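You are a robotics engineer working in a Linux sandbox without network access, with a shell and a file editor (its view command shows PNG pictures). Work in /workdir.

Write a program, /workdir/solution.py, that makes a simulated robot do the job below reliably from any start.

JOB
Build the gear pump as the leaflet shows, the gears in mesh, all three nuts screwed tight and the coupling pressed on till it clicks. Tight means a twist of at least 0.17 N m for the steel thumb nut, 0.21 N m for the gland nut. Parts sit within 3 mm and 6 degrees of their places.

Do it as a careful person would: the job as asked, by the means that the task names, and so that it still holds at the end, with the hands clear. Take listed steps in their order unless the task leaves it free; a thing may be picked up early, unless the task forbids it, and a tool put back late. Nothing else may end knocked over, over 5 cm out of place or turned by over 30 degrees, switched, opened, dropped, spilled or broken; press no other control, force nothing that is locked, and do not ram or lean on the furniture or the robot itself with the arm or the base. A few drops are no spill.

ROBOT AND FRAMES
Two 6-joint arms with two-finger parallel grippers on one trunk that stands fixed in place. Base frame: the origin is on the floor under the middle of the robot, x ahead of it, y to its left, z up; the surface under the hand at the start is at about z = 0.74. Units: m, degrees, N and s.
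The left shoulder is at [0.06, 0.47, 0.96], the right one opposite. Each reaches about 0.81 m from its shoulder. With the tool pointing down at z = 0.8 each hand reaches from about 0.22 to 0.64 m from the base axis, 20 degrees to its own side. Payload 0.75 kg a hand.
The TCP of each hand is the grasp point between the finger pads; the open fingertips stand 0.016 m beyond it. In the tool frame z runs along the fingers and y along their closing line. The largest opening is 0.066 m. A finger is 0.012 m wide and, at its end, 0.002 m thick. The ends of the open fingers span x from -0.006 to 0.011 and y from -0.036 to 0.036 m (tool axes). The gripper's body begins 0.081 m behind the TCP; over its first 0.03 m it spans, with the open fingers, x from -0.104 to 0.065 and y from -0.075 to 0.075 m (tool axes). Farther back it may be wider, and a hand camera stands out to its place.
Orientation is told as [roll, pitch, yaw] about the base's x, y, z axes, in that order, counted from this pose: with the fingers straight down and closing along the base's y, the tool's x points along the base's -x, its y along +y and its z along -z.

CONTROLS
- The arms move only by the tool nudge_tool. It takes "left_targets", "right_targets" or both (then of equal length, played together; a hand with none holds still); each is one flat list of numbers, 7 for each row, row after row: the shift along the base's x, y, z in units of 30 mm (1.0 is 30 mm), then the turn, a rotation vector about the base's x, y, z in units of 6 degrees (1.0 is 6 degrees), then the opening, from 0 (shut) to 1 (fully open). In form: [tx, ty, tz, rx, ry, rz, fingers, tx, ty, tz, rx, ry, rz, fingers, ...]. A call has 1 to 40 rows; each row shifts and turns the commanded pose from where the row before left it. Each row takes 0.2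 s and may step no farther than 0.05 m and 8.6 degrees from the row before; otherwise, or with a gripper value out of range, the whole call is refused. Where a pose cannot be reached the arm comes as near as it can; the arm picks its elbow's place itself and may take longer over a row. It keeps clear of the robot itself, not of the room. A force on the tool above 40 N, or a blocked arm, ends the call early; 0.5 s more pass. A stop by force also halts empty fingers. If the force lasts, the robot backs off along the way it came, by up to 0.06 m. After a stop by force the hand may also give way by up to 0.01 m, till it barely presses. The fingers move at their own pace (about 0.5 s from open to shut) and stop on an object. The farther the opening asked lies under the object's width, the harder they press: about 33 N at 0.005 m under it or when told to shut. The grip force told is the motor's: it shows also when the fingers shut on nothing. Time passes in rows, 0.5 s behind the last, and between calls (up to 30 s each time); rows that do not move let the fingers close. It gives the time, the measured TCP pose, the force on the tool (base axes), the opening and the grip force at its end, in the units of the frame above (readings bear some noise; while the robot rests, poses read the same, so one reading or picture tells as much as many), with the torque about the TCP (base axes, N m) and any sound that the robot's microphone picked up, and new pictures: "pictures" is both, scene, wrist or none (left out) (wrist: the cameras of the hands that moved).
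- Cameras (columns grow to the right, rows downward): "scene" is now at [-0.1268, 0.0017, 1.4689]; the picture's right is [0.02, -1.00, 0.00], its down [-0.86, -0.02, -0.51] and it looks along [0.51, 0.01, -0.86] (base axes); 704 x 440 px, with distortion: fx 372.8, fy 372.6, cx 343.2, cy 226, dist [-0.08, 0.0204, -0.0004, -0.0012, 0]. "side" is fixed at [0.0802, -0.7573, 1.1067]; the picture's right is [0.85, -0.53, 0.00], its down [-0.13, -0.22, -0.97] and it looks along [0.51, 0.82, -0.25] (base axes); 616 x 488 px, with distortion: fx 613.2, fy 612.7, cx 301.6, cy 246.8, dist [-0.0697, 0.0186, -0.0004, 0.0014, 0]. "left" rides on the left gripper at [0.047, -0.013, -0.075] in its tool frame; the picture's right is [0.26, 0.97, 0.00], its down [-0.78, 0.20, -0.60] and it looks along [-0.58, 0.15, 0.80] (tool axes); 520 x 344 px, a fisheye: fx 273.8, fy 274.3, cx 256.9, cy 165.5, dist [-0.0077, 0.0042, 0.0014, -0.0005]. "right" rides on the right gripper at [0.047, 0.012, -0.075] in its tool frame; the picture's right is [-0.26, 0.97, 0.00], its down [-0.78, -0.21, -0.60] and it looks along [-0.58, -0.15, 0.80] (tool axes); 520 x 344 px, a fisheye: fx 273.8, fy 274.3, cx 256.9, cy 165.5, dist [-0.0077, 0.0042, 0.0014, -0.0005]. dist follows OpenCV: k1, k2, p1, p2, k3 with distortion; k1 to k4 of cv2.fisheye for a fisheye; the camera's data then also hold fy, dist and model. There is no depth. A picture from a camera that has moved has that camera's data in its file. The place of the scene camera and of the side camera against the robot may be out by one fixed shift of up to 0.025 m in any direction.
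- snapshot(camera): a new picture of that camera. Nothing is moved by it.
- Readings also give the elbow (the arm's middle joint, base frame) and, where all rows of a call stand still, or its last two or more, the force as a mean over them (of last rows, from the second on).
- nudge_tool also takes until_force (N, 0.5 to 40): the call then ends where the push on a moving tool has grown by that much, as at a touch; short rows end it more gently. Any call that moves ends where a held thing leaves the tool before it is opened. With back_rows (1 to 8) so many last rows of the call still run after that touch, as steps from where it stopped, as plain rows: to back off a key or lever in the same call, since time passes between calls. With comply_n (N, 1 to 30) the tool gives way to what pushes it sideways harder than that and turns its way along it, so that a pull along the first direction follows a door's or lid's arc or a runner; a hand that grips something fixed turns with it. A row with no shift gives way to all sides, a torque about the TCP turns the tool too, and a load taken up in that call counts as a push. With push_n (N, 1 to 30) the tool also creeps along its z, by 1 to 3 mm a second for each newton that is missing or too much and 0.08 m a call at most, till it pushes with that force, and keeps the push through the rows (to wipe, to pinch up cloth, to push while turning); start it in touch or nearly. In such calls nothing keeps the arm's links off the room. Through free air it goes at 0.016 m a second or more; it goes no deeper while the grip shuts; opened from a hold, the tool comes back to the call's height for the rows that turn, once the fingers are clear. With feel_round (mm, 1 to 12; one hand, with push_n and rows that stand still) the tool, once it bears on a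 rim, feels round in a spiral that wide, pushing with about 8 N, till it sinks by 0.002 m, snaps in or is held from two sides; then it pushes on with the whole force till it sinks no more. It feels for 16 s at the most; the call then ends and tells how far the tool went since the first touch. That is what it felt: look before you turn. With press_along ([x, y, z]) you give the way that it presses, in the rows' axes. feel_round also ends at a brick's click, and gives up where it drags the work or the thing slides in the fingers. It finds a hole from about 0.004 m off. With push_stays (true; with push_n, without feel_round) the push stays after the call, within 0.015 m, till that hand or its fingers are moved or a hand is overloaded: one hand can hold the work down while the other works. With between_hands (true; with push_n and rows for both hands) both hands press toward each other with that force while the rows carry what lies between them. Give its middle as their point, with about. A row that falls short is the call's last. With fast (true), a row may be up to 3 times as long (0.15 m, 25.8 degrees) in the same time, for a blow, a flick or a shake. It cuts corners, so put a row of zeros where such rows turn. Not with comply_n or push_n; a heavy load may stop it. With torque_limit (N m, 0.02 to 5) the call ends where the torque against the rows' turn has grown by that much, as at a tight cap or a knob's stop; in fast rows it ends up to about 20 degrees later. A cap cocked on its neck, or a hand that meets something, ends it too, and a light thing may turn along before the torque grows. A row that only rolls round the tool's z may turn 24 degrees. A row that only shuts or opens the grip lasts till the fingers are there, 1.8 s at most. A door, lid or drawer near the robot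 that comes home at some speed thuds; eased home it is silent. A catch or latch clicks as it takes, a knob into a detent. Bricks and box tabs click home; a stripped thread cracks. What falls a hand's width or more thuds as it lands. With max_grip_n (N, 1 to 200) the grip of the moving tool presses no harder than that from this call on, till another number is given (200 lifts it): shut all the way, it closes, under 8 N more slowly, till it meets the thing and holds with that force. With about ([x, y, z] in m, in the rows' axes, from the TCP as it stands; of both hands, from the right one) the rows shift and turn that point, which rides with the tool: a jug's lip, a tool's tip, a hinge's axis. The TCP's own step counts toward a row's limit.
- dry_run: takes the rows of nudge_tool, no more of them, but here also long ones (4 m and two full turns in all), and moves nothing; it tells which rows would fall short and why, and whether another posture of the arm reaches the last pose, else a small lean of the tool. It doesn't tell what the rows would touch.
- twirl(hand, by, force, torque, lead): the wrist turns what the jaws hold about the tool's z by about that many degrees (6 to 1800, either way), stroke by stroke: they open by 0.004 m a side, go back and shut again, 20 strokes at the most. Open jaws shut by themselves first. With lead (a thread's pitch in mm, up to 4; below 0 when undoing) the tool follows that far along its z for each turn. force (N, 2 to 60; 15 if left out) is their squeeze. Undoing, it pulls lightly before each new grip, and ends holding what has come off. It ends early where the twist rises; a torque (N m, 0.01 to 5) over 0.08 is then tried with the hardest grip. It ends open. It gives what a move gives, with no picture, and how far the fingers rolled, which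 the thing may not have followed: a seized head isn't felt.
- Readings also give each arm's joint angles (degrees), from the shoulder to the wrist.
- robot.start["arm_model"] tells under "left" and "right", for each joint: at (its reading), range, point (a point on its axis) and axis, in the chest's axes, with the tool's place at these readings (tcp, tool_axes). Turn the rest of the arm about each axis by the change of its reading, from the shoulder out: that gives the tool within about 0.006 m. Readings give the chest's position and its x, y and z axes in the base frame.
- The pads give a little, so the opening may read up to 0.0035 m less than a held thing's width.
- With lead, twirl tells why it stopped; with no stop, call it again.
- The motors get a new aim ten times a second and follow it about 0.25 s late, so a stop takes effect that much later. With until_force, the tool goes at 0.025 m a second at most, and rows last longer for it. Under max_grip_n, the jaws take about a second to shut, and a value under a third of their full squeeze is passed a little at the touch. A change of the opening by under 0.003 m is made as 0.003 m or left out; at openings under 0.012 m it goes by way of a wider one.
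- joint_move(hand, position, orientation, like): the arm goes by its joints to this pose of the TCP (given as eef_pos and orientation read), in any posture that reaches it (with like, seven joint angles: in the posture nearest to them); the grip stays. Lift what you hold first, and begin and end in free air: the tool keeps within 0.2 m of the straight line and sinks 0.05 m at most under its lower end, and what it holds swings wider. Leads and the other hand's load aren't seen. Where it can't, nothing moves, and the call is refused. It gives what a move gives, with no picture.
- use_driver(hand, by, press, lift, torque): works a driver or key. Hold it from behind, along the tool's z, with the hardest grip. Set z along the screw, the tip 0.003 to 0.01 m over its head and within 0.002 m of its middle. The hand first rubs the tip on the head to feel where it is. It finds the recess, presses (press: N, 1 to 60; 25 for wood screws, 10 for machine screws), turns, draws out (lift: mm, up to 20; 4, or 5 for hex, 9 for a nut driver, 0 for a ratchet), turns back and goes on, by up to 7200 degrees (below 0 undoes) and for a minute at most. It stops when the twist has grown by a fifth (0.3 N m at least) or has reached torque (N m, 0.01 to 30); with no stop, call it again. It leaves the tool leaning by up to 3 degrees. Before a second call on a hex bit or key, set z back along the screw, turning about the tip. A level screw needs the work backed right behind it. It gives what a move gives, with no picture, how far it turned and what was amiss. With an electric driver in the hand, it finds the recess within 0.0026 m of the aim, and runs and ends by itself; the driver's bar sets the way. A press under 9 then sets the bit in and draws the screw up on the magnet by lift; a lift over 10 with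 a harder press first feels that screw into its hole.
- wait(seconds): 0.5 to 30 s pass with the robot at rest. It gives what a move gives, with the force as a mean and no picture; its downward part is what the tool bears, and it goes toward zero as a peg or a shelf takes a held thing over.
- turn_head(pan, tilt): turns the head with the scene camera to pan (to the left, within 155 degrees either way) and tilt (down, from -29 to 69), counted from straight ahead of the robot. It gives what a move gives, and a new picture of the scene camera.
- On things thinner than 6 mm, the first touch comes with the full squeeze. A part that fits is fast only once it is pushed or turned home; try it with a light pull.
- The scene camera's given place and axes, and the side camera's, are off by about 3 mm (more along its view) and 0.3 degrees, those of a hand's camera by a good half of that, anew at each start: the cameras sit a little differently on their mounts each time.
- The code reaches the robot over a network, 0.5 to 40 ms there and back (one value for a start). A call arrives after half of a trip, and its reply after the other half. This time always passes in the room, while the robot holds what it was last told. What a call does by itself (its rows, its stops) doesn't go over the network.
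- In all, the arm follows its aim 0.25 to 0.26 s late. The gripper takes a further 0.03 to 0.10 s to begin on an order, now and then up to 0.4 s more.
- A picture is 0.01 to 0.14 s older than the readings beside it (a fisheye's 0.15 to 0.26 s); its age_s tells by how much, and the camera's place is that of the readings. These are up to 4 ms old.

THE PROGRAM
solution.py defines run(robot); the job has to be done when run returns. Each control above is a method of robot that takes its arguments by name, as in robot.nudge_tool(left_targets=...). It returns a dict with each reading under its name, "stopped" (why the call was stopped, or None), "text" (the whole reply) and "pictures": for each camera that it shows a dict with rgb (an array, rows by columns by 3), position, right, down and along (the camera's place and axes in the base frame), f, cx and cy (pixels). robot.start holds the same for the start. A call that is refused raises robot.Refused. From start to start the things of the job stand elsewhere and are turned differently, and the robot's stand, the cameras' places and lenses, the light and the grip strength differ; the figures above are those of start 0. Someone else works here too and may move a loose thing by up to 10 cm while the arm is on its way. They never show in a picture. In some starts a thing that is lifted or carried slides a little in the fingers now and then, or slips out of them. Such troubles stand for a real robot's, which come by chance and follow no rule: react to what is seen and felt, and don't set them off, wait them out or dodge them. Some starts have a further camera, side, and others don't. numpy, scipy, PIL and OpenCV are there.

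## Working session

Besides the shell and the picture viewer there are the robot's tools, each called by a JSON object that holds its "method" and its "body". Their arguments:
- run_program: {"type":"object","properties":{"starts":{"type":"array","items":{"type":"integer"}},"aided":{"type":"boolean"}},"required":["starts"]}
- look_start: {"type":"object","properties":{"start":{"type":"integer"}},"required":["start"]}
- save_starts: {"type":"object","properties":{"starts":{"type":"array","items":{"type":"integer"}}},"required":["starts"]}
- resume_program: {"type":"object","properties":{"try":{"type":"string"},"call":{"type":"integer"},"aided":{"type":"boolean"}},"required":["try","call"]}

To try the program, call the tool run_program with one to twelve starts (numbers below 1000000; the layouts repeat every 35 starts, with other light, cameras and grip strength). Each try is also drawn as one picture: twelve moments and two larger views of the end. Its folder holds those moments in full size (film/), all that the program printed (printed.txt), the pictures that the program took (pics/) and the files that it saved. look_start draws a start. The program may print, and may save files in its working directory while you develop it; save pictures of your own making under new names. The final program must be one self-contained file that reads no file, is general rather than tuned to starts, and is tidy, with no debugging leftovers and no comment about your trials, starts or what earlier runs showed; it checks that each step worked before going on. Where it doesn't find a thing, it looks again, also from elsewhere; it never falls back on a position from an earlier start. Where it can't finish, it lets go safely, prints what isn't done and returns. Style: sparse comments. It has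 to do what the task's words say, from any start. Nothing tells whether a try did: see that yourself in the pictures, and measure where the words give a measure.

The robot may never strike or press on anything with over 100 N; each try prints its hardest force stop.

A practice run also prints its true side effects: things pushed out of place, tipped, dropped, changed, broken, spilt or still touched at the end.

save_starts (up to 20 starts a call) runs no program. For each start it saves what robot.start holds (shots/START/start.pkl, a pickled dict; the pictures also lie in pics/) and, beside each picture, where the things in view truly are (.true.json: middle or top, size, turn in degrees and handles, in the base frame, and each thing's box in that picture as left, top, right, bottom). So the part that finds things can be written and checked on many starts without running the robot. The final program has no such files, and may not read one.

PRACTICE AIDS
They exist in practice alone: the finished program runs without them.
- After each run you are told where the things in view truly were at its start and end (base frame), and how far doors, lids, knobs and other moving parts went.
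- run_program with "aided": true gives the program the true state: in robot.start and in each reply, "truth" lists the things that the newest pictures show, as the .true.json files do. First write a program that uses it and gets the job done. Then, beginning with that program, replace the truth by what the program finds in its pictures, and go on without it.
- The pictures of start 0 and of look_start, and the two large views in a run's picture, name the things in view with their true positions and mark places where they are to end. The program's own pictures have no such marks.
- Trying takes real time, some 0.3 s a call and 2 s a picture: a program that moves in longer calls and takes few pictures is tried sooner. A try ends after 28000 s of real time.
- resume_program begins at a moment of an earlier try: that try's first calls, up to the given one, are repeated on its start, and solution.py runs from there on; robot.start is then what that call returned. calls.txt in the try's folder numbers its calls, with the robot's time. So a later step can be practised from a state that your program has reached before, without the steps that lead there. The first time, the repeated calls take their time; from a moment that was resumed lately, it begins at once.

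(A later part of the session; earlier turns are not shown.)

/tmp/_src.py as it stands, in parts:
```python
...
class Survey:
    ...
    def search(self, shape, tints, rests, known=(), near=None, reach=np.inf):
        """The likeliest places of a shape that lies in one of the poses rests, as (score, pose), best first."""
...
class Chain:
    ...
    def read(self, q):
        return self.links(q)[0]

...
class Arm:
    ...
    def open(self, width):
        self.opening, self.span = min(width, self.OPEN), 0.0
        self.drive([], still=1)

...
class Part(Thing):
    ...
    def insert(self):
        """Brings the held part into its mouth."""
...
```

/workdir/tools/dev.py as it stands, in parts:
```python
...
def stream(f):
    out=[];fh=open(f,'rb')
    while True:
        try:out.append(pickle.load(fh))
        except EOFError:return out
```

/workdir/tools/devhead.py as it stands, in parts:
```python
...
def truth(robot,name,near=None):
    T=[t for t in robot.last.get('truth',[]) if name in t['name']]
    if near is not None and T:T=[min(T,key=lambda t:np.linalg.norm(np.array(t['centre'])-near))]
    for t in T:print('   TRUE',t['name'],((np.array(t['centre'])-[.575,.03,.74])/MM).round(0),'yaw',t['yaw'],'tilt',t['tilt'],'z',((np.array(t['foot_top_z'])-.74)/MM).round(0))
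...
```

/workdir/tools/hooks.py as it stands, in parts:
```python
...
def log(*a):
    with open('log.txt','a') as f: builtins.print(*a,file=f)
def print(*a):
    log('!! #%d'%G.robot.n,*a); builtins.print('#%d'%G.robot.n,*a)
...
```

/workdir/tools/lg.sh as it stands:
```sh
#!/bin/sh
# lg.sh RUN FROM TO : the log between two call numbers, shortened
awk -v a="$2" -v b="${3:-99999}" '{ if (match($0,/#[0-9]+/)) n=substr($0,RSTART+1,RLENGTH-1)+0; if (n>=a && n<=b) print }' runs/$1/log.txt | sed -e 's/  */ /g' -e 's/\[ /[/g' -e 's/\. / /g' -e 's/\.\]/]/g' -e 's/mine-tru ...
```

View /workdir/pics/m.png

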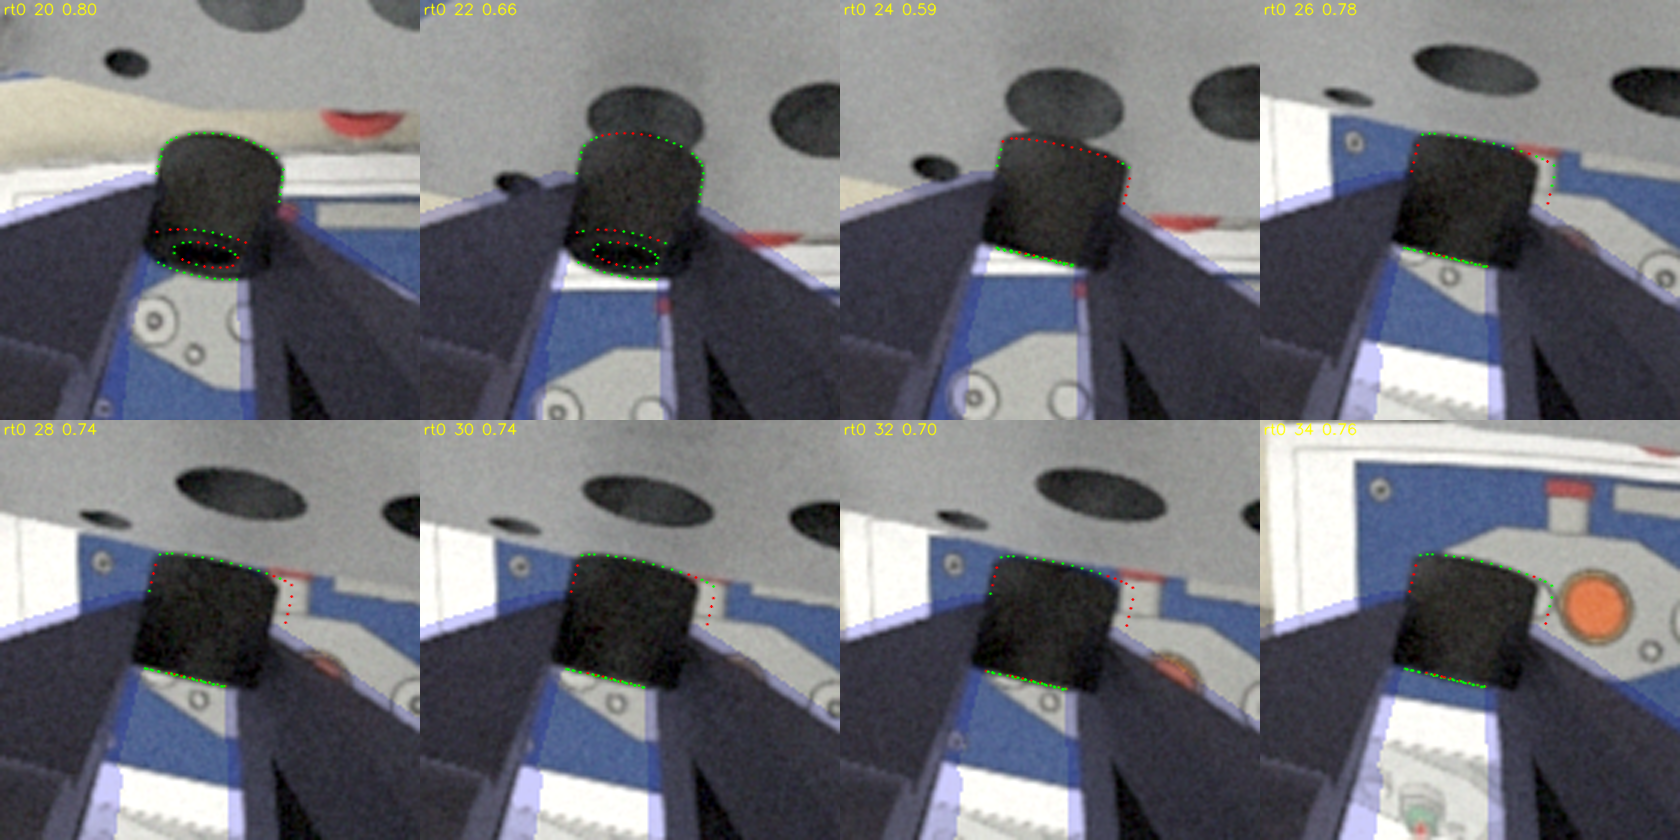

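```bash
cd /workdir && echo "== 5"; tools/lg.sh 045_start5 205 232 | grep -v survey; tools/lg.sh 045_start5 355 400 | grep -v "survey.*\(thumb\|seal\|gland\|coup\)"; echo "== 1"; tools/lg.sh 045_start1 355 420 | grep -v "survey.*\(thumb\|seal\|gland\|coup\)"
```

```text
== 5
 fit #209 spot gear case [1.8 0.4 -0.7 0 -0 -0.1] 0.86 261 pic 67 ok T [-174 36] foot 0 tilt 0 yaw -110.0 | d [-0.1 -0.2 -0.7]
 fit #209 spot thumb nut [-0.7 2.8 -0 -0 -0 0 ] 0.90 37 pic 68 ok T [-242 -95] foot 0 tilt 0 yaw -74.0 | d [-0.1 1.4 -0.2]
 fit #209 spot thumb nut [0 0 0 0 0 0] 0.00 0 pic 69 NO T [-115 -111] foot 0 tilt 0 yaw -98.0 | d [7.4 5.4 -0.1]
 take #209 gear case left heading -110 lean 47 put None [405.5 58.6 -19.9]
 fit #213 spot gear case [-0 -0.4 0.1 0.1 -0.1 -0.1] 0.87 243 pic 70 ok T [-174 36] foot 0 tilt 0 yaw -110.0 | d [-0.3 -0.6 -0.6]
 fit #216 spot gear case [-0 -0.1 -0.2 -0.1 0 0.2] 0.86 318 pic 71 ok T [-174 36] foot 0 tilt 0 yaw -110.0 | d [-0.4 -0.7 -0.8]
 fit #218 spot gear case [0.3 -0.6 0.3 -0.1 -0.1 -0.1] 0.78 270 pic 72 ok T [-174 36] foot 0 tilt 0 yaw -110.0 | d [-0.3 -1.3 -0.5]
 shut #219 [0.5 0.1 0.8] w 55.4 33.2
 fit #220 spot gear case [0.6 -0.2 -0.1 0 -0.1 -0.3] 0.79 251 pic 73 ok T [-174 35] foot 0 tilt 0 yaw -110.0 | d [0.2 -0.8 -0.6]
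 fit #223 held gear case [0.2 -0.1 1.5 -1 -0.3 0.1] 0.27 85 pic 74 near 0.27 far 0.32 lean 47.0 T [-174 36] foot 42 tilt 5 yaw -111.0 | d [-0.7 -1.2 1.7]
 release #224 gear case
!! #227 gear case: the gear case hangs askew
 survey #356 cover [667.9 -169.9 9.9] T [77 -197] foot 0 tilt 0 yaw -80.0 | d [9.9 2.8 1.1]
 fit #359 spot cover [-7.5 -2.1 -0.9 0 -0.1 0.1] 0.72 242 pic 117 ok T [77 -197] foot 0 tilt 0 yaw -80.0 | d [2.8 -0.5 0.1]
 drag #359 cover [660.8 -173.3 10 ]
 take #359 cover right heading 55 lean 42 put None [660.8 -173.3 10 ]
 fit #363 spot cover [-0.5 0 0.8 -0 0 0.3] 0.71 254 pic 118 ok T [77 -197] foot 0 tilt 0 yaw -80.0 | d [2.4 -0.6 0.9]
 fit #366 spot cover [-1.5 0 -0.4 0.1 0 -0 ] 0.68 295 pic 119 ok T [77 -197] foot 0 tilt 0 yaw -80.0 | d [0.9 -0.8 0.5]
 fit #368 spot cover [-0.8 -0.4 -0.3 -0 0.1 0 ] 0.60 279 pic 120 ok T [77 -197] foot 0 tilt 0 yaw -80.0 | d [0.2 -1.3 0.2]
 shut #370 [0.2 -0.2 0.3] w 21.7 32.3
 fit #371 spot cover [-0.1 -0.2 -0.1 -0 0 -0.4] 0.62 271 pic 121 ok T [77 -197] foot 0 tilt 0 yaw -81.0 | d [0.2 -1.5 0 ]
 release #375 cover
 fit #382 spot cover [1.7 0.5 3.4 -0 -0.2 0.2] 0.73 244 pic 122 ok T [-43 -255] foot 0 tilt 0 yaw -80.0 | d [7.4 1.5 3 ]
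 take #382 cover right heading 100 lean 35 put None [545.7 -229.9 10.3]
 fit #386 spot cover [-1 0.4 0.1 -0 -0 -0 ] 0.22 52 pic 123 NO T [-43 -255] foot 0 tilt 0 yaw -80.0 | d [7.4 1.5 3 ]
!! #386 cover: the cover isn't where it was
 survey #390 cover [537.9 -230.8 10 ] T [-43 -255] foot 0 tilt 0 yaw -80.0 | d [-0.4 0.6 -0.4]
 fit #393 spot cover [8 -0.3 3.5 0 -0.2 0.3] 0.74 243 pic 124 ok T [-43 -255] foot 0 tilt 0 yaw -80.0 | d [7.6 1.7 3.1]
 take #393 cover right heading 100 lean 35 put None [545.9 -229.7 10.3]
 fit #397 spot cover [-1.3 0.1 -0.1 -0 0 0.1] 0.21 48 pic 125 NO T [-43 -255] foot 0 tilt 0 yaw -80.0 | d [7.6 1.7 3.1]
!! #397 cover: the cover isn't where it was
== 1
 fit #357 spot cover [-0.3 0.1 0.3 0.1 0 -0 ] 0.70 295 pic 114 ok T [67 -222] foot 0 tilt 0 yaw -85.0 | d [0.1 0.3 0.7]
 fit #359 spot cover [0.1 -0.2 -0 -0.1 -0 -0.1] 0.67 280 pic 115 ok T [67 -222] foot 0 tilt 0 yaw -85.0 | d [0.2 0.1 0.6]
 shut #361 [-0.5 -0.9 -1.5] w 21.6 33.2
 fit #362 spot cover [0.3 0.2 -0.1 0 0 -0.2] 0.65 273 pic 116 ok T [67 -222] foot 0 tilt 0 yaw -85.0 | d [0.5 0.3 0.5]
 release #365 cover
 fit #372 spot cover [-0.1 -0.4 0.7 0 -0.1 -0 ] 0.82 272 pic 117 ok T [-26 -264] foot 0 tilt 0 yaw -85.0 | d [1 0.1 0.3]
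 take #372 cover right heading 95 lean 35 put None [552.5 -244.7 5.5]
 fit #376 spot cover [-0.3 -0.5 0.2 0 0 0 ] 0.78 185 pic 118 ok T [-26 -264] foot 0 tilt 0 yaw -85.0 | d [0.8 -0.4 0.5]
 fit #379 spot cover [-0.3 -0.3 0.3 -0 0.1 -0.1] 0.74 236 pic 119 ok T [-26 -264] foot 0 tilt 0 yaw -85.0 | d [0.5 -0.7 0.7]
 fit #381 spot cover [-0.1 0.3 -0.1 0 -0 -0 ] 0.67 225 pic 120 ok T [-26 -264] foot 0 tilt 0 yaw -85.0 | d [0.3 -0.4 0.7]
 shut #383 [1.4 0.8 0.9] w 21.8 33.4
 fit #384 spot cover [1.4 -0.1 -0.1 0 -0 -0.9] 0.66 202 pic 121 ok T [-25 -264] foot 0 tilt 0 yaw -86.0 | d [0.7 -0.4 0.6]
 # 385 nudge_tool | stopped in row 6 (right hand): the held thing left the tool; the commanded pose is now the measured one
!! #386 cover: the right hand holds nothing
 release #386 cover
 survey #393 cover [553.1 -244.4 4.2] T [-25 -264] foot 0 tilt 0 yaw -86.0 | d [0.6 0.4 -0.4]
 fit #396 spot cover [0.6 -0.5 0.6 0 -0 0.3] 0.83 276 pic 122 ok T [-25 -264] foot 0 tilt 0 yaw -86.0 | d [1.2 -0 0.2]
 take #396 cover right heading 94 lean 35 put None [553.8 -244.8 4.4]
 fit #400 spot cover [-0.6 -0.4 0.3 -0 0 0.1] 0.78 191 pic 123 ok T [-25 -264] foot 0 tilt 0 yaw -86.0 | d [0.7 -0.5 0.5]
 fit #403 spot cover [0.1 -0.2 0.2 -0 0 -0.1] 0.71 224 pic 124 ok T [-25 -264] foot 0 tilt 0 yaw -86.0 | d [0.8 -0.7 0.7]
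 fit #405 spot cover [-0.1 0.3 -0.1 0.1 -0.1 0 ] 0.70 239 pic 125 ok T [-25 -264] foot 0 tilt 0 yaw -86.0 | d [0.7 -0.4 0.7]
 shut #406 [-0.9 0.2 -0.7] w 21.8 33.5
 fit #407 spot cover [-0.8 -0 -0 0 -0 0.5] 0.68 209 pic 126 ok T [-26 -264] foot 0 tilt 0 yaw -85.0 | d [0.9 -0.4 0.7]
 fit #410 held cover [-0 0.1 0 0.2 -0 0.1] 0.66 202 pic 127 near 0.66 far 0.66 lean 34.8 T [-25 -264] foot 53 tilt 0 yaw -85.0 | d [-0 -0.4 0.8]
 put_down #410 cover
 fit #414 held cover [0 -0.1 -0.1 -0.2 0 -0.1] 0.64 199 pic 128 near 0.64 far 0.64 lean 35.0 T [-248 -22] foot 23 tilt 1 yaw -70.0 | d [0.5 1.3 0.7]
 release #416 cover
```

```bash
cd /workdir && tools/lg.sh 045_start8 418 478 | grep -v survey; echo == 3;  tools/lg.sh 045_start3 845 885 | grep -v "survey.*\(seal\|gland\|coup\)"
```

```text
 fit #426 spot cover [0.6 -0.7 -0.6 0 -0 -0 ] 0.70 171 pic 127 ok T [-227 -47] foot 0 tilt 0 yaw -70.0 | d [0.5 -0 -1 ]
 fit #426 spot thumb nut [0 0 0 0 0 0] 0.00 0 pic 128 NO T [-199 -192] foot 0 tilt 0 yaw -129.0 | d [2.4 -2.6 -0.2]
 fit #426 spot thumb nut [-1.4 4.4 -0.1 -0 -0 0 ] 0.54 16 pic 129 ok T [-178 -136] foot 0 tilt 0 yaw -60.0 | d [-0.4 1.3 -0.3]
 fit #426 spot gland nut [1.3 2.1 -0 -0 -0 -0 ] 0.87 17 pic 130 ok T [-247 -180] foot 0 tilt 0 yaw -91.0 | d [0.7 1.1 -0.3]
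 take #426 cover left heading -28 lean 40 put None [331.3 -15 20 ]
 fit #430 spot cover [-1.6 -0 -1.1 0.1 0 -0.2] 0.76 257 pic 131 ok T [-227 -47] foot 0 tilt 0 yaw -70.0 | d [-1 -0.6 -2.1]
 fit #433 spot cover [0 0.3 -0.2 0.1 -0 0.1] 0.73 300 pic 132 ok T [-227 -47] foot 0 tilt 0 yaw -70.0 | d [-1 -0.4 -2.3]
 fit #435 spot cover [-0 0.4 -0 0 0.1 -0.1] 0.71 280 pic 133 ok T [-227 -47] foot 0 tilt 0 yaw -70.0 | d [-1.1 -0 -2.3]
 shut #436 [0.9 -0.8 0.2] w 21.7 32.7
 fit #437 spot cover [0.1 -0.3 -0.2 0.1 0 0.2] 0.71 251 pic 134 ok T [-227 -47] foot 0 tilt 0 yaw -70.0 | d [-1 -0.3 -2.5]
 fit #440 held cover [-0 -0 -0 0.1 -0.1 0.2] 0.76 270 pic 135 near 0.76 far 0.76 lean 40.5 T [-227 -46] foot 53 tilt 0 yaw -70.0 | d [-1.1 -0.6 -1.7]
 #443 line/hover [-2.8 0.5 21.6] [0 -0.1 -0.2] F [1 -1 -2]
 fit #444 jig [1.6 -0.3 0.3 -0.1 -1.4 1.1] 0.75 56 pic 136 ok
 fit #444 held cover [-0.1 0 -0 0.1 0.1 0.1] 0.74 260 pic 137 near 0.74 far 0.74 lean 40.7 T [-2 3] foot 132 tilt 0 yaw -90.0 | d [-0.6 -0.7 0.6]
 #445 line/hover [-2.6 0.3 9.7] [-0 0.1 -0.1] F [2 -0 -0]
 fit #446 jig [0.2 0.1 0.2 0.1 -0.1 0.4] 0.80 61 pic 138 ok
 fit #446 held cover [-0 0 0.1 0 -0 0.1] 0.72 251 pic 139 near 0.72 far 0.72 lean 40.6 T [-2 2] foot 120 tilt 0 yaw -90.0 | d [-0.1 0 0.2]
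 #447 peck/engage [-0.1 0.8 1.7] [-0.1 0.8 0.2] F [-1 1 -1]
 #448 peck/engage [4.3 0.8 0.4] [-0 -1.4 0.2] F [9 -7 -0]
 #449 peck/engage [-1.7 -0.2 4.7] [0.1 1.7 0.4] F [-7 5 -6]
 #450 peck/engage [0.3 -0.3 -4.8] [0.1 -0.4 0.1] F [11 -7 -5]
 fit #451 held cover [-0.1 -0 0.1 6.8 6.8 0.9] 0.70 240 pic 140 near 0.70 far 0.70 lean 50.2 T [0 0] foot 95 tilt 9 yaw -90.0 | d [-0.6 0.2 0.4]
 #452 settle/put_on [-1.9 0.1 -22 ] [-0.2 1 0.6] F [4 -2 -7]
 #453 settle/put_on [-1.8 -1.7 -27.3] [-0 0.4 -0.2] F [-0 -1 -1]
 #454 settle/put_on [-0.5 -1.8 -31.2] [-0.2 -0.2 -0.1] F [-1 1 -1]
 #455 settle/put_on [-0.6 -1.8 -35.9] [0 0.1 -0.1] F [-1 1 2]
 #456 settle/put_on [0.1 -1.9 -40.4] [-0.2 -0.2 -0.3] F [1 -0 -2]
 #457 settle/put_on [-0.2 -1.9 -45 ] [-0.3 -0.1 -0.2] F [2 0 -1]
 #458 settle/put_on [-0.1 -1.7 -49.6] [-0.2 -0.1 -0.2] F [2 -0 -2]
 #459 settle/put_on [2.2 -1.8 -50.6] [-0.1 -0.7 0.3] F [-0 -0 3]
 #460 settle/put_on [1.7 -2 -51 ] [-0 -0.4 0.2] F [1 0 2]
 #461 settle/put_on [2.2 -2.3 -50.9] [0.1 -0.4 0.9] F [0 -0 3]
 #462 settle/put_on [2.3 -1.8 -51.5] [0 -0.4 -0.7] F [-2 1 4]
 #463 settle/put_on [3.5 -2.2 -51.1] [-0.2 -0.4 -0.2] F [-15 10 12]
 #464 settle/put_on [1.8 -1.5 -51.4] [-0.2 -0.3 -1.6] F [6 -4 -7]
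 #465 settle/put_on [2.9 -2.5 -50 ] [0 -0.9 1.8] F [11 -6 -9]
 #466 settle/put_on [0.8 -1.5 -50.6] [0.1 -0.5 0.3] F [11 -7 -10]
 fit #467 held cover [-0.3 0.2 0 0.3 0.2 -0 ] 0.63 195 pic 141 near 0.63 far 0.63 lean 50.5 T [-1 1] foot 58 tilt 0 yaw -90.0 | d [0.1 -2.2 3.1]
!! #467 cover: the cover sticks
 #468 settle/put_on [0.8 -1.6 -51 ] [-0.1 -0.4 -0.1] F [-4 2 6]
 #469 settle/put_on [1.3 -1.5 -51 ] [-0.1 -0.5 0 ] F [-0 -1 4]
 #470 settle/put_on [2.6 -2 -50.8] [-0 -0.6 0.9] F [-1 0 2]
 #471 settle/put_on [1.7 -2 -51.6] [-0.1 -0.1 -0.6] F [-4 3 4]
 #472 settle/put_on [2.7 -2.1 -51.3] [-0.1 0.1 0 ] F [-16 10 13]
 #473 settle/put_on [0.8 -1.2 -51.7] [-0.1 -0 -1.2] F [2 -4 -5]
 #474 settle/put_on [2.2 -1.8 -50 ] [0.1 -1 2 ] F [11 -6 -9]
 #475 settle/put_on [-0.4 -1.1 -50.2] [0.2 -0.4 0.3] F [12 -10 -10]
 fit #476 held cover [0.1 -0.2 -0.1 0 -0.5 0.1] 0.64 198 pic 142 near 0.64 far 0.65 lean 50.2 T [-1 1] foot 58 tilt 1 yaw -90.0 | d [-0.1 -1.9 3.4]
!! #476 cover: the cover sticks
 #477 settle/put_on [0.5 -1.1 -51.2] [0 -0.3 -0.2] F [-4 2 4]
 #478 settle/put_on [0.6 -1.2 -51.2] [0 -0.3 -0 ] F [-0 0 3]
== 3
 fit #851 spot thumb nut [0.3 -0.2 -0.1 -0 0 -0 ] 0.61 48 pic 177 ok T [-202 -72] foot 0 tilt 0 yaw -81.0 | d [0.3 -0.6 -0.4]
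 fit #854 spot thumb nut [-0.1 -0.4 0 0 -0 -0 ] 0.66 68 pic 178 ok T [-202 -72] foot 0 tilt 0 yaw -81.0 | d [0.2 -1 -0.3]
 fit #856 spot thumb nut [0.4 0.3 -0.1 -0 -0 -0 ] 0.76 76 pic 179 ok T [-202 -72] foot 0 tilt 0 yaw -81.0 | d [0.6 -0.7 -0.5]
 shut #857 [0.3 -0.2 -1.6] w 20.5 33.2
 fit #860 held thumb nut [-8.5 -0.1 0.5 0.2 9 -0 ] 0.45 34 pic 180 near 0.30 far 0.45 lean 47.2 T [-202 -72] foot 35 tilt 2 yaw -72.0 | d [-7.7 -0.8 14.1]
 insert #860 thumb nut
 # 861 nudge_tool | stopped in row 4 (left hand): the held thing left the tool; the commanded pose is now the measured one
!! #862 thumb nut: the left hand holds nothing
 release #862 thumb nut
 survey #868 thumb nut [379.5 -57.5 0 ] T [-201 -73] foot 0 tilt 0 yaw -75.0 | d [5 -2 -0.2]
 take #868 thumb nut left heading 1 lean 38 put -14 [379.5 -57.5 0 ]
 fit #872 spot thumb nut [-3.9 1.9 -0.1 -0 0 0 ] 0.60 50 pic 181 ok T [-201 -73] foot 0 tilt 0 yaw -75.0 | d [1.1 -0.1 -0.3]
 fit #875 spot thumb nut [0.1 -0.4 -0 -0 -0 -0 ] 0.69 70 pic 182 ok T [-201 -73] foot 0 tilt 0 yaw -75.0 | d [1.2 -0.4 -0.3]
 fit #877 spot thumb nut [0.1 0.1 -0.1 0 -0 0 ] 0.77 79 pic 183 ok T [-201 -73] foot 0 tilt 0 yaw -75.0 | d [1.4 -0.4 -0.4]
 shut #878 [0.4 -0.9 -0.6] w 20.4 32.8
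 fit #881 held thumb nut [-0.1 0.1 -0 0.6 -0.6 -0 ] 0.74 58 pic 184 near 0.74 far 0.73 lean 37.4 T [-200 -74] foot 50 tilt 0 yaw -75.0 | d [1 -0.7 -0.3]
 insert #881 thumb nut
 #885 line/hover [-3.1 0.2 29 ] [-0 -0.2 0 ] F [2 -2 4]
```

```bash
cd /workdir && python3 - <<'E'
import re
for st,k in ((3,0),(4,0),(4,1),(2,2)):
    L=open(f'runs/045_start{st}/log.txt').read().split('STEP ')
    s=[x for x in L if 'stroke t' in x][k]
    print('start',st,s[:12],re.findall(r'sweep.*',s))
    out=[]
    for l in s.split('\n'):
        m=re.search(r'stroke t\d+ \[(.*?)\] h (\S+) F \[(.*?)\] M \[(.*?)\] w (\S+)',l)
        if m: out.append('%.0f/%.2f'%(float(m[2]),float(m[4].split(',')[2])))
        m=re.search(r'height.*-> (\S+) .*foot (\d+).*yaw (\S+)',l)
        if m: out.append('[%s T%s %s]'%(m[1],m[2],m[3][:-2]))
    print(' '.join(out))
E
```

```text
start 3 thumb nut #4 ['sweep [34.97 -0.03]']
[6.1 T74 -113] 0/0.08 0/0.06 -0/0.08 -0/0.10 [5.7 T74 106] -0/0.11 -0/0.17 0/0.08 -0/0.11 [5.2 T73 -32] -0/0.12 -0/0.11 -0/0.04 -0/0.07 [5.0 T73 -171] 0/0.09 -0/0.09 -0/0.11 -0/0.12 [4.5 T72 48] -0/0.07 0/0.12 -0/0.14 -0/0.10 [4.0 T72 -89] -0/0.08 -0/0.13 -0/0.09 0/0.15 [3.8 T72 131] 0/0.06 -0/0.10 -0/0.10 -0/0.09 [3.3 T71 -9] -0/0.02 -0/0.16 -0/0.08 -0/0.09 [3.0 T71 -147] -0/0.09 -0/0.04 -0/0.09 -0/0.09 [2.8 T70 73] -0/0.04 0/0.12 -0/0.06 0/0.09 [2.3 T70 -66] -0/0.06 -0/0.18 0/0.11 -0/0.13 [1.9 T70 156] -0/0.08 -0/0.09 -0/0.10 -0/0.03 [1.7 T69 16] -0/0.06 0/0.07 0/0.11 -0/0.03 [1.3 T69 -122] -0/0.11 -0/0.06 -0/0.09 -0/0.17 [0.6 T69 97] -0/0.10 -0/0.04 -0/0.06 -0/0.10 [0.4 T68 -44] -0/0.08 0/0.11 1/0.33 [0.2 T68 -133] 1/0.18 [0.4 T68 -143] 0/0.18 1/0.20 1/0.20 1/0.18 [0.1 T68 -143] 1/0.27 [0.0 T68 -144] 1/0.26 [0.1 T68 -144] 0/0.24 [0.3 T68 -144] 1/0.19 [0.1 T68 -144] 1/0.25 [0.1 T68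 -145] 1/0.24 [0.2 T68 -145] 1/0.23 [-0.1 T68 -145] 1/0.21 [-0.1 T68 -145] 0/0.22 [0.3 T68 -146] 1/0.28 [-0.0 T68 -146] 1/0.22 [0.3 T68 -146] 1/0.24 [-0.0 T68 -146] 1/0.24 [0.0 T68 -146]
start 4 thumb nut #4 ['sweep [75.38  5.38]']
[6.3 T74 -5] 5/0.14 5/0.17 5/0.10 5/0.15 [5.4 T73 77] 5/0.19 5/0.13 5/0.11 5/0.12 [4.4 T72 155] 5/0.16 5/0.12 5/0.13 5/0.14 [3.5 T72 -127] 5/0.12 5/0.12 5/0.11 5/0.11 [3.1 T71 -45] 5/0.13 5/0.11 5/0.15 5/0.13 [2.3 T70 35] 5/0.14 5/0.13 5/0.10 5/0.12 [1.2 T69 116] 5/0.09 5/0.16 5/0.13 5/0.06 [0.9 T69 -164] 5/0.14 5/0.12 6/0.21 6/0.48 [0.0 T68 -35] 6/0.51 [0.1 T68 -36] 6/0.48 [0.2 T68 -37] 7/0.42 [-0.0 T68 -37] 6/0.40 [0.2 T68 -38]
start 4 thumb nut #6 ['sweep [ 12.96 -87.04]']
[6.1 T74 -40] -88/0.10 -87/0.11 -87/0.11 -87/0.11 [5.0 T73 -84] -87/0.07 -87/0.10 -87/0.10 -87/0.13 [3.8 T72 -135] -87/0.18 -87/0.16 -87/0.08 -87/0.10 [2.6 T71 179] -87/0.11 -87/0.13 -88/0.11 -88/0.14 [1.3 T69 134] -87/0.11 -87/0.06 -87/0.11 -87/0.12 [0.2 T68 91] -87/0.08 -86/0.40 [0.2 T68 -65] -85/0.49 [-0.0 T68 -67] -86/0.42 [0.2 T68 -67] -86/0.42 [0.1 T68 -68] -86/0.45 [0.2 T68 -69]
start 2 gland nut #9 ['sweep [  0.01 -79.99]']
[4.1 T79 -163] -80/0.13 -80/0.09 -80/0.15 -80/0.10 [2.3 T78 -146] -80/0.13 -80/0.11 -80/0.13 -80/0.16 [1.3 T77 -119] -80/0.18 -80/0.11 -81/0.17 -80/0.11 [-0.3 T75 -95] -80/0.34 [-0.4 T75 -176] -80/0.30 [-0.6 T75 174] -80/0.30 [-0.4 T75 174] -80/0.24 [-0.5 T75 173] -80/0.19 -80/0.24 -80/0.27 [-0.5 T75 172] -80/0.22 [-0.5 T75 172] -80/0.16 -80/0.12 -80/0.18 -80/0.09 [-0.6 T75 171] -80/0.16 -80/0.20 -80/0.11 -80/0.13 [-0.5 T75 170] -80/0.15 -80/0.17 -80/0.20 -79/0.19 [-0.6 T75 169] -80/0.20 -79/0.20
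```

```bash
cd /workdir && python3 - <<'E'
import re,numpy as np
np.set_printoptions(precision=1,suppress=True)
for st in (1,2,3,4,5,6,8):
    L=open(f'runs/045_start{st}/log.txt').read().split('\n');out=[]
    for i,l in enumerate(L):
        m=re.search(r'  take #\d+ (.*?) (left|right)',l)
        if m and m[1] not in('dowel pin','drive gear','idler gear'):
            d=None
            for k in L[i+1:i+14]:
                if 'shut #' in k:break
                if 'spot '+m[1] in k and ' ok ' in k and 'mine-true' in k:d=np.array(k.split('mine-true')[1].strip(' []').split(),float)
            if d is not None:out.append('%s%s %.0f,%.0f,%.1f'%(m[1][:3],m[2][0].upper(),*d))
    print(st,' | '.join(out))
E
```

```text
1 busL -2,-2,0.7 | busL -2,-2,0.1 | geaR 1,0,0.5 | geaL -0,0,-0.0 | covR 0,0,0.6 | covR 0,-0,0.7 | covR 1,-0,0.7 | covL -0,-0,-0.3 | thuR 2,1,-0.1 | thuL 0,-0,-0.0 | seaL -0,0,-0.4 | glaR 2,1,-0.3 | glaL 1,2,-0.9 | couL 1,0,-0.4
2 busL -1,-1,-0.2 | busL -2,-2,-0.3 | busL -2,-2,0.1 | geaR 2,0,0.5 | geaL 0,0,-0.3 | covR 0,0,-0.1 | covR 1,-0,0.2 | covL -1,-1,0.1 | thuR 3,1,-0.1 | thuL 1,-0,-0.5 | seaL -1,2,-0.3 | glaR 2,-3,0.5 | glaL 0,-0,-0.7 | couL -2,1,0.0
3 busL -0,-0,-1.0 | busL 0,-1,-0.7 | geaR 1,-0,0.3 | geaL 0,-0,-0.1 | covR 1,0,0.3 | covR 1,-1,0.0 | covL 0,-0,-0.4 | thuR 1,-0,-0.5 | thuL 1,-1,-0.5 | thuL 1,-0,-0.4 | seaL -2,0,-0.7 | glaR -1,1,-2.2 | glaL 0,-0,-1.0 | couL -1,1,-1.0
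4 busL -2,-2,-0.5 | busL -2,-1,-0.7 | geaR 0,-0,0.5 | geaL 0,-1,0.5 | covR 1,-0,0.9 | covR 0,0,0.4 | covL -1,-1,0.2 | thuR 1,-0,-0.2 | thuL -0,-0,0.2 | seaL -1,0,-0.1 | glaL -1,-0,-0.0 | couL -1,-0,-0.2
5 busL -2,-0,-0.4 | busL 0,-1,-1.0 | geaR 4,-2,1.1 | geaL -0,-1,-0.5 | geaL 0,-1,-0.7 | covR 0,-1,0.2 | covR 8,2,3.1 | covR 8,1,3.1 | covR 8,2,3.1 | covR 7,1,3.0 | covR 7,2,3.2 | covR 8,1,2.9
6 busL -2,-2,-0.0 | busL -1,-0,-0.7 | geaR 1,-0,-0.1 | geaR 1,-0,0.5 | geaR 0,-1,0.4 | geaL 1,0,0.1 | covR 1,-0,0.2 | covR 0,-2,0.4 | covL 0,1,-0.7 | thuR 0,1,-0.3 | thuL 1,1,-0.9 | seaL -0,1,-0.6 | glaR 1,1,-1.9 | glaL 1,2,-1.5 | couL 1,2,-1.1
8 busL -4,-1,-1.0 | busL -4,-0,-0.9 | geaR -0,0,-0.4 | geaL -0,0,-2.0 | covR 0,0,-0.2 | covR -0,0,-0.2 | covL -1,-0,-2.3
```

```bash
cd /workdir && python3 - <<'E'
import re,sys,numpy as np
sys.path.insert(0,'tools')
from dev import stream
T=stream('runs/045_start4/truth.pkl');print([t for t in T[-3][1] if 'nut' in t['name']][:1])
for st in (1,2,3,4,6):
    L=open(f'runs/045_start{st}/log.txt').read().split('STEP ')
    for s in [x for x in L if 'stroke t' in x]:
        R=[]
        for l in s.split('\n'):
            m=re.search(r'stroke t\d+ \[(.*?)\] h (\S+) F \[(.*?)\] M \[(.*?)\] w (\S+)',l)
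            if m: R.append([*map(float,m[1].split()),float(m[2]),*map(float,m[3].split()),*map(float,m[4].split(',')),float(m[5])])
        R=np.array(R);k=next(i for i in range(len(R)) if R[i,9]>np.median(R[:12,9])+.12 and i>10)
        print(st,s[:9],re.findall(r'sweep (.*)',s),'free',np.median(R[:k],0).round(2)[[0,1,2,3,4,5,6,7,8,9,10]],'\n    tight',np.median(R[k:],0).round(2),'Mz',R[k:,9][:14])
E
tools/lg.sh 045_start2 1090 1200 | grep stroke | cut -c1-90 | tail -24
```

```text
[{'name': 'steel thumb nut', 'centre': [0.575, 0.084, 0.818], 'size': [0.022, 0.022, 0.02], 'yaw': -69.0, 'tilt': 0, 'foot_top_z': [0.808, 0.828]}]
1 thumb nut ['[75.05  5.05]'] free [  0.2   -0.2   10.7    5.    -9.   -11.     2.     0.26   0.06   0.06  20.5 ] 
    tight [  0.45  -0.25   7.85   5.7   -9.   -12.     3.     0.16   0.04   0.2   20.8 ] Mz [0.24 0.13 0.12 0.2  0.16 0.19 0.18 0.24 0.15 0.2  0.19 0.21 0.2  0.24]
1 thumb nut ['[ 12.51 -87.49]'] free [  0.4   -0.2    8.4  -87.5  -13.     6.     1.     0.    -0.28   0.13  20.5 ] 
    tight [  0.1   -0.3    6.3  -86.3  -14.     6.     1.     0.07  -0.16   0.36  20.7 ] Mz [0.32 0.42 0.33 0.38 0.36]
1 gland nut ['[ -0.27 -80.27]'] free [  0.2   -0.4   10.5  -80.6  -12.     5.     1.     0.05  -0.38   0.12  28.9 ] 
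    tight [ -0.1   -0.3    8.3  -79.1  -14.     7.     2.     0.04  -0.16   0.38  29.4 ] Mz [0.39 0.37 0.38 0.37 0.38]
2 thumb nut ['[80.23  5.23]'] free [  1.35  -0.75   9.95   5.1   -8.   -10.5    1.     0.28   0.03   0.08  20.6 ] 
    tight [  0.7   -0.9    7.1    5.6   -9.   -12.     2.     0.2    0.02   0.2   20.6 ] Mz [0.37 0.32 0.22 0.18 0.24 0.23 0.22 0.13 0.22 0.18 0.15 0.09 0.15 0.1 ]
2 thumb nut ['[ 17.81 -87.19]'] free [ -0.4    0.1    9.6  -87.4  -16.     8.     2.     0.05  -0.3    0.12  20.6 ] 
    tight [ -0.3   -1.3    6.7  -86.3  -15.     7.     2.    -0.06  -0.19   0.3   20.9 ] Mz [0.27 0.27 0.25 0.29 0.25 0.32 0.3  0.31 0.34 0.4  0.33]
2 gland nut ['[  0.01 -79.99]'] free [ -0.2   -0.5    9.9  -80.4  -15.     8.     1.     0.06  -0.4    0.13  28.6 ] 
    tight [ -0.25  -0.55   8.9  -79.6  -15.     8.     2.     0.04  -0.18   0.2   28.9 ] Mz [0.34 0.3  0.3  0.24 0.19 0.24 0.27 0.22 0.16 0.12 0.18 0.09 0.16 0.2 ]
3 thumb nut ['[34.97 -0.03]'] free [ -0.4    0.3   10.3   -0.1  -10.   -14.     3.     0.24   0.     0.09  20.6 ] 
    tight [ -0.4    0.2    7.3    0.7   -9.   -13.     2.     0.17   0.04   0.23  20.8 ] Mz [0.33 0.18 0.18 0.2  0.2  0.18 0.27 0.26 0.24 0.19 0.25 0.24 0.23 0.21]
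3 thumb nut ['[ 17.24 -87.76]'] free [  0.5   -0.15   9.5  -87.9  -14.     6.     1.     0.1   -0.28   0.07  20.5 ] 
    tight [  0.4   -0.4    7.3  -86.85 -16.     7.     2.    -0.06  -0.15   0.27  20.9 ] Mz [0.24 0.23 0.25 0.31 0.29 0.34]
3 gland nut ['[ -0.54 -80.54]'] free [  0.7    0.     8.95 -80.8  -12.     6.     0.5    0.09  -0.4    0.08  28.6 ] 
    tight [  0.3    0.8    8.6  -78.9  -15.     8.     3.     0.06  -0.21   0.47  29.  ] Mz [0.34 0.45 0.5  0.47 0.49]
4 thumb nut ['[75.38  5.38]'] free [  0.5   -0.4    9.5    5.1   -9.   -12.     2.     0.36   0.03   0.13  20.5 ] 
    tight [  1.    -0.6    7.4    6.4  -10.   -13.     2.     0.28   0.03   0.48  20.5 ] Mz [0.48 0.51 0.48 0.42 0.4 ]
4 thumb nut ['[ 12.96 -87.04]'] free [ -0.3   -0.4    9.4  -87.3  -16.     8.     2.     0.1   -0.38   0.11  20.5 ] 
    tight [ -0.4   -1.6    7.1  -85.6  -15.     6.     1.     0.06  -0.29   0.42  20.5 ] Mz [0.4  0.49 0.42 0.42 0.45]
4 gland nut ['[  0.15 -79.85]'] free [ -0.2    0.3   11.1  -80.4  -15.     8.     1.     0.07  -0.45   0.13  28.6 ] 
    tight [ -0.4   -0.5    9.4  -78.1  -14.     8.     2.     0.06  -0.22   0.56  28.9 ] Mz [0.51 0.54 0.57 0.56 0.67]
6 thumb nut ['[76.05  6.05]'] free [ 0.3   0.2  10.4   6.   -6.   -9.    1.    0.35  0.03  0.13 20.5 ] 
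    tight [ -0.3    0.1    7.35   6.85  -8.   -11.5    3.     0.28   0.04   0.38  20.5 ] Mz [0.41 0.37 0.38 0.31]
6 thumb nut ['[ 14.11 -85.89]'] free [  0.6    0.    10.2  -85.9  -14.     7.     2.     0.05  -0.3    0.09  20.5 ] 
    tight [  0.5   -0.6    7.7  -84.9  -15.     6.     2.     0.06  -0.18   0.31  20.8 ] Mz [0.23 0.24 0.31 0.36 0.34]
6 gland nut ['[  1.23 -78.77]'] free [  0.4   -0.2   11.   -78.8  -12.     6.     0.     0.06  -0.33   0.11  29.  ] 
    tight [  0.2    0.     9.7  -77.3  -13.     7.     2.     0.03  -0.29   0.48  28.7 ] Mz [0.56 0.5  0.47 0.44 0.48]
 #1092 stroke t1844 [-0.2 -0.4 8.6] h -79.7 F [-14 8 2] M [0.04, -0.36, 0.34] w 29.1
 #1097 stroke t1853 [-0.8 0.5 9.4] h -79.6 F [-14 7 2] M [0.07, -0.36, 0.3] w 28.7
 #1102 stroke t1862 [-0 -1.4 8.9] h -79.6 F [-15 8 2] M [0.11, -0.29, 0.3] w 28.7
 #1107 stroke t1872 [-0.3 -1 9.2] h -79.6 F [-14 6 1] M [0.1, -0.27, 0.24] w 28.7
 #1113 stroke t1882 [-0.4 -0.6 9.7] h -79.6 F [-16 8 2] M [0.04, -0.25, 0.19] w 28.7
 #1117 stroke t1891 [-0 -1.5 8.4] h -79.9 F [-15 8 2] M [0.07, -0.3, 0.24] w 28.6
 #1121 stroke t1899 [0.2 -3.1 9.4] h -79.8 F [-14 8 2] M [-0.13, -0.18, 0.27] w 28.6
 #1126 stroke t1908 [-0.1 -1.4 8.8] h -79.6 F [-15 7 2] M [0.04, -0.18, 0.22] w 28.7
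 #1132 stroke t1918 [-0.4 0.2 9.1] h -79.6 F [-13 8 2] M [0.08, -0.19, 0.16] w 28.7
 #1136 stroke t1926 [-0.3 -0.3 8.9] h -79.6 F [-15 8 2] M [0.06, -0.18, 0.12] w 28.9
 #1140 stroke t1935 [-0.3 -0 8.3] h -79.6 F [-16 9 2] M [0.04, -0.28, 0.18] w 28.7
 #1144 stroke t1943 [-0.3 -1.4 9 ] h -79.7 F [-13 6 1] M [0.04, -0.13, 0.09] w 28.9
 #1150 stroke t1953 [-0.2 -0.9 9.4] h -79.6 F [-15 8 2] M [-0.05, -0.13, 0.16] w 28.9
 #1154 stroke t1962 [-0.3 -0.2 8.2] h -79.7 F [-16 9 1] M [-0.09, -0.16, 0.2] w 28.9
 #1158 stroke t1971 [-0.5 0.4 8.2] h -79.6 F [-15 8 1] M [0.07, -0.17, 0.11] w 29.1
 #1162 stroke t1979 [-0.2 -0.5 7.7] h -79.8 F [-14 7 0] M [0.05, -0.13, 0.13] w 29.1
 #1168 stroke t1989 [-0.4 0.4 9.6] h -79.6 F [-14 8 2] M [0.04, -0.16, 0.15] w 29.1
 #1172 stroke t1997 [-0 -1.6 9.4] h -79.6 F [-15 8 3] M [0.02, -0.18, 0.17] w 29.1
 #1176 stroke t2006 [-0.2 -1.3 8.6] h -79.5 F [-15 8 1] M [0.06, -0.19, 0.2] w 29.1
 #1180 stroke t2014 [-0.2 -1.8 8.4] h -79.4 F [-14 8 2] M [0.0, -0.16, 0.19] w 29.1
 #1186 stroke t2023 [-0.4 0.1 8.8] h -79.6 F [-15 8 1] M [0.04, -0.17, 0.2] w 29.1
 #1190 stroke t2032 [-0.1 -0.2 8.9] h -79.3 F [-14 8 3] M [0.05, -0.21, 0.2] w 29.1
```

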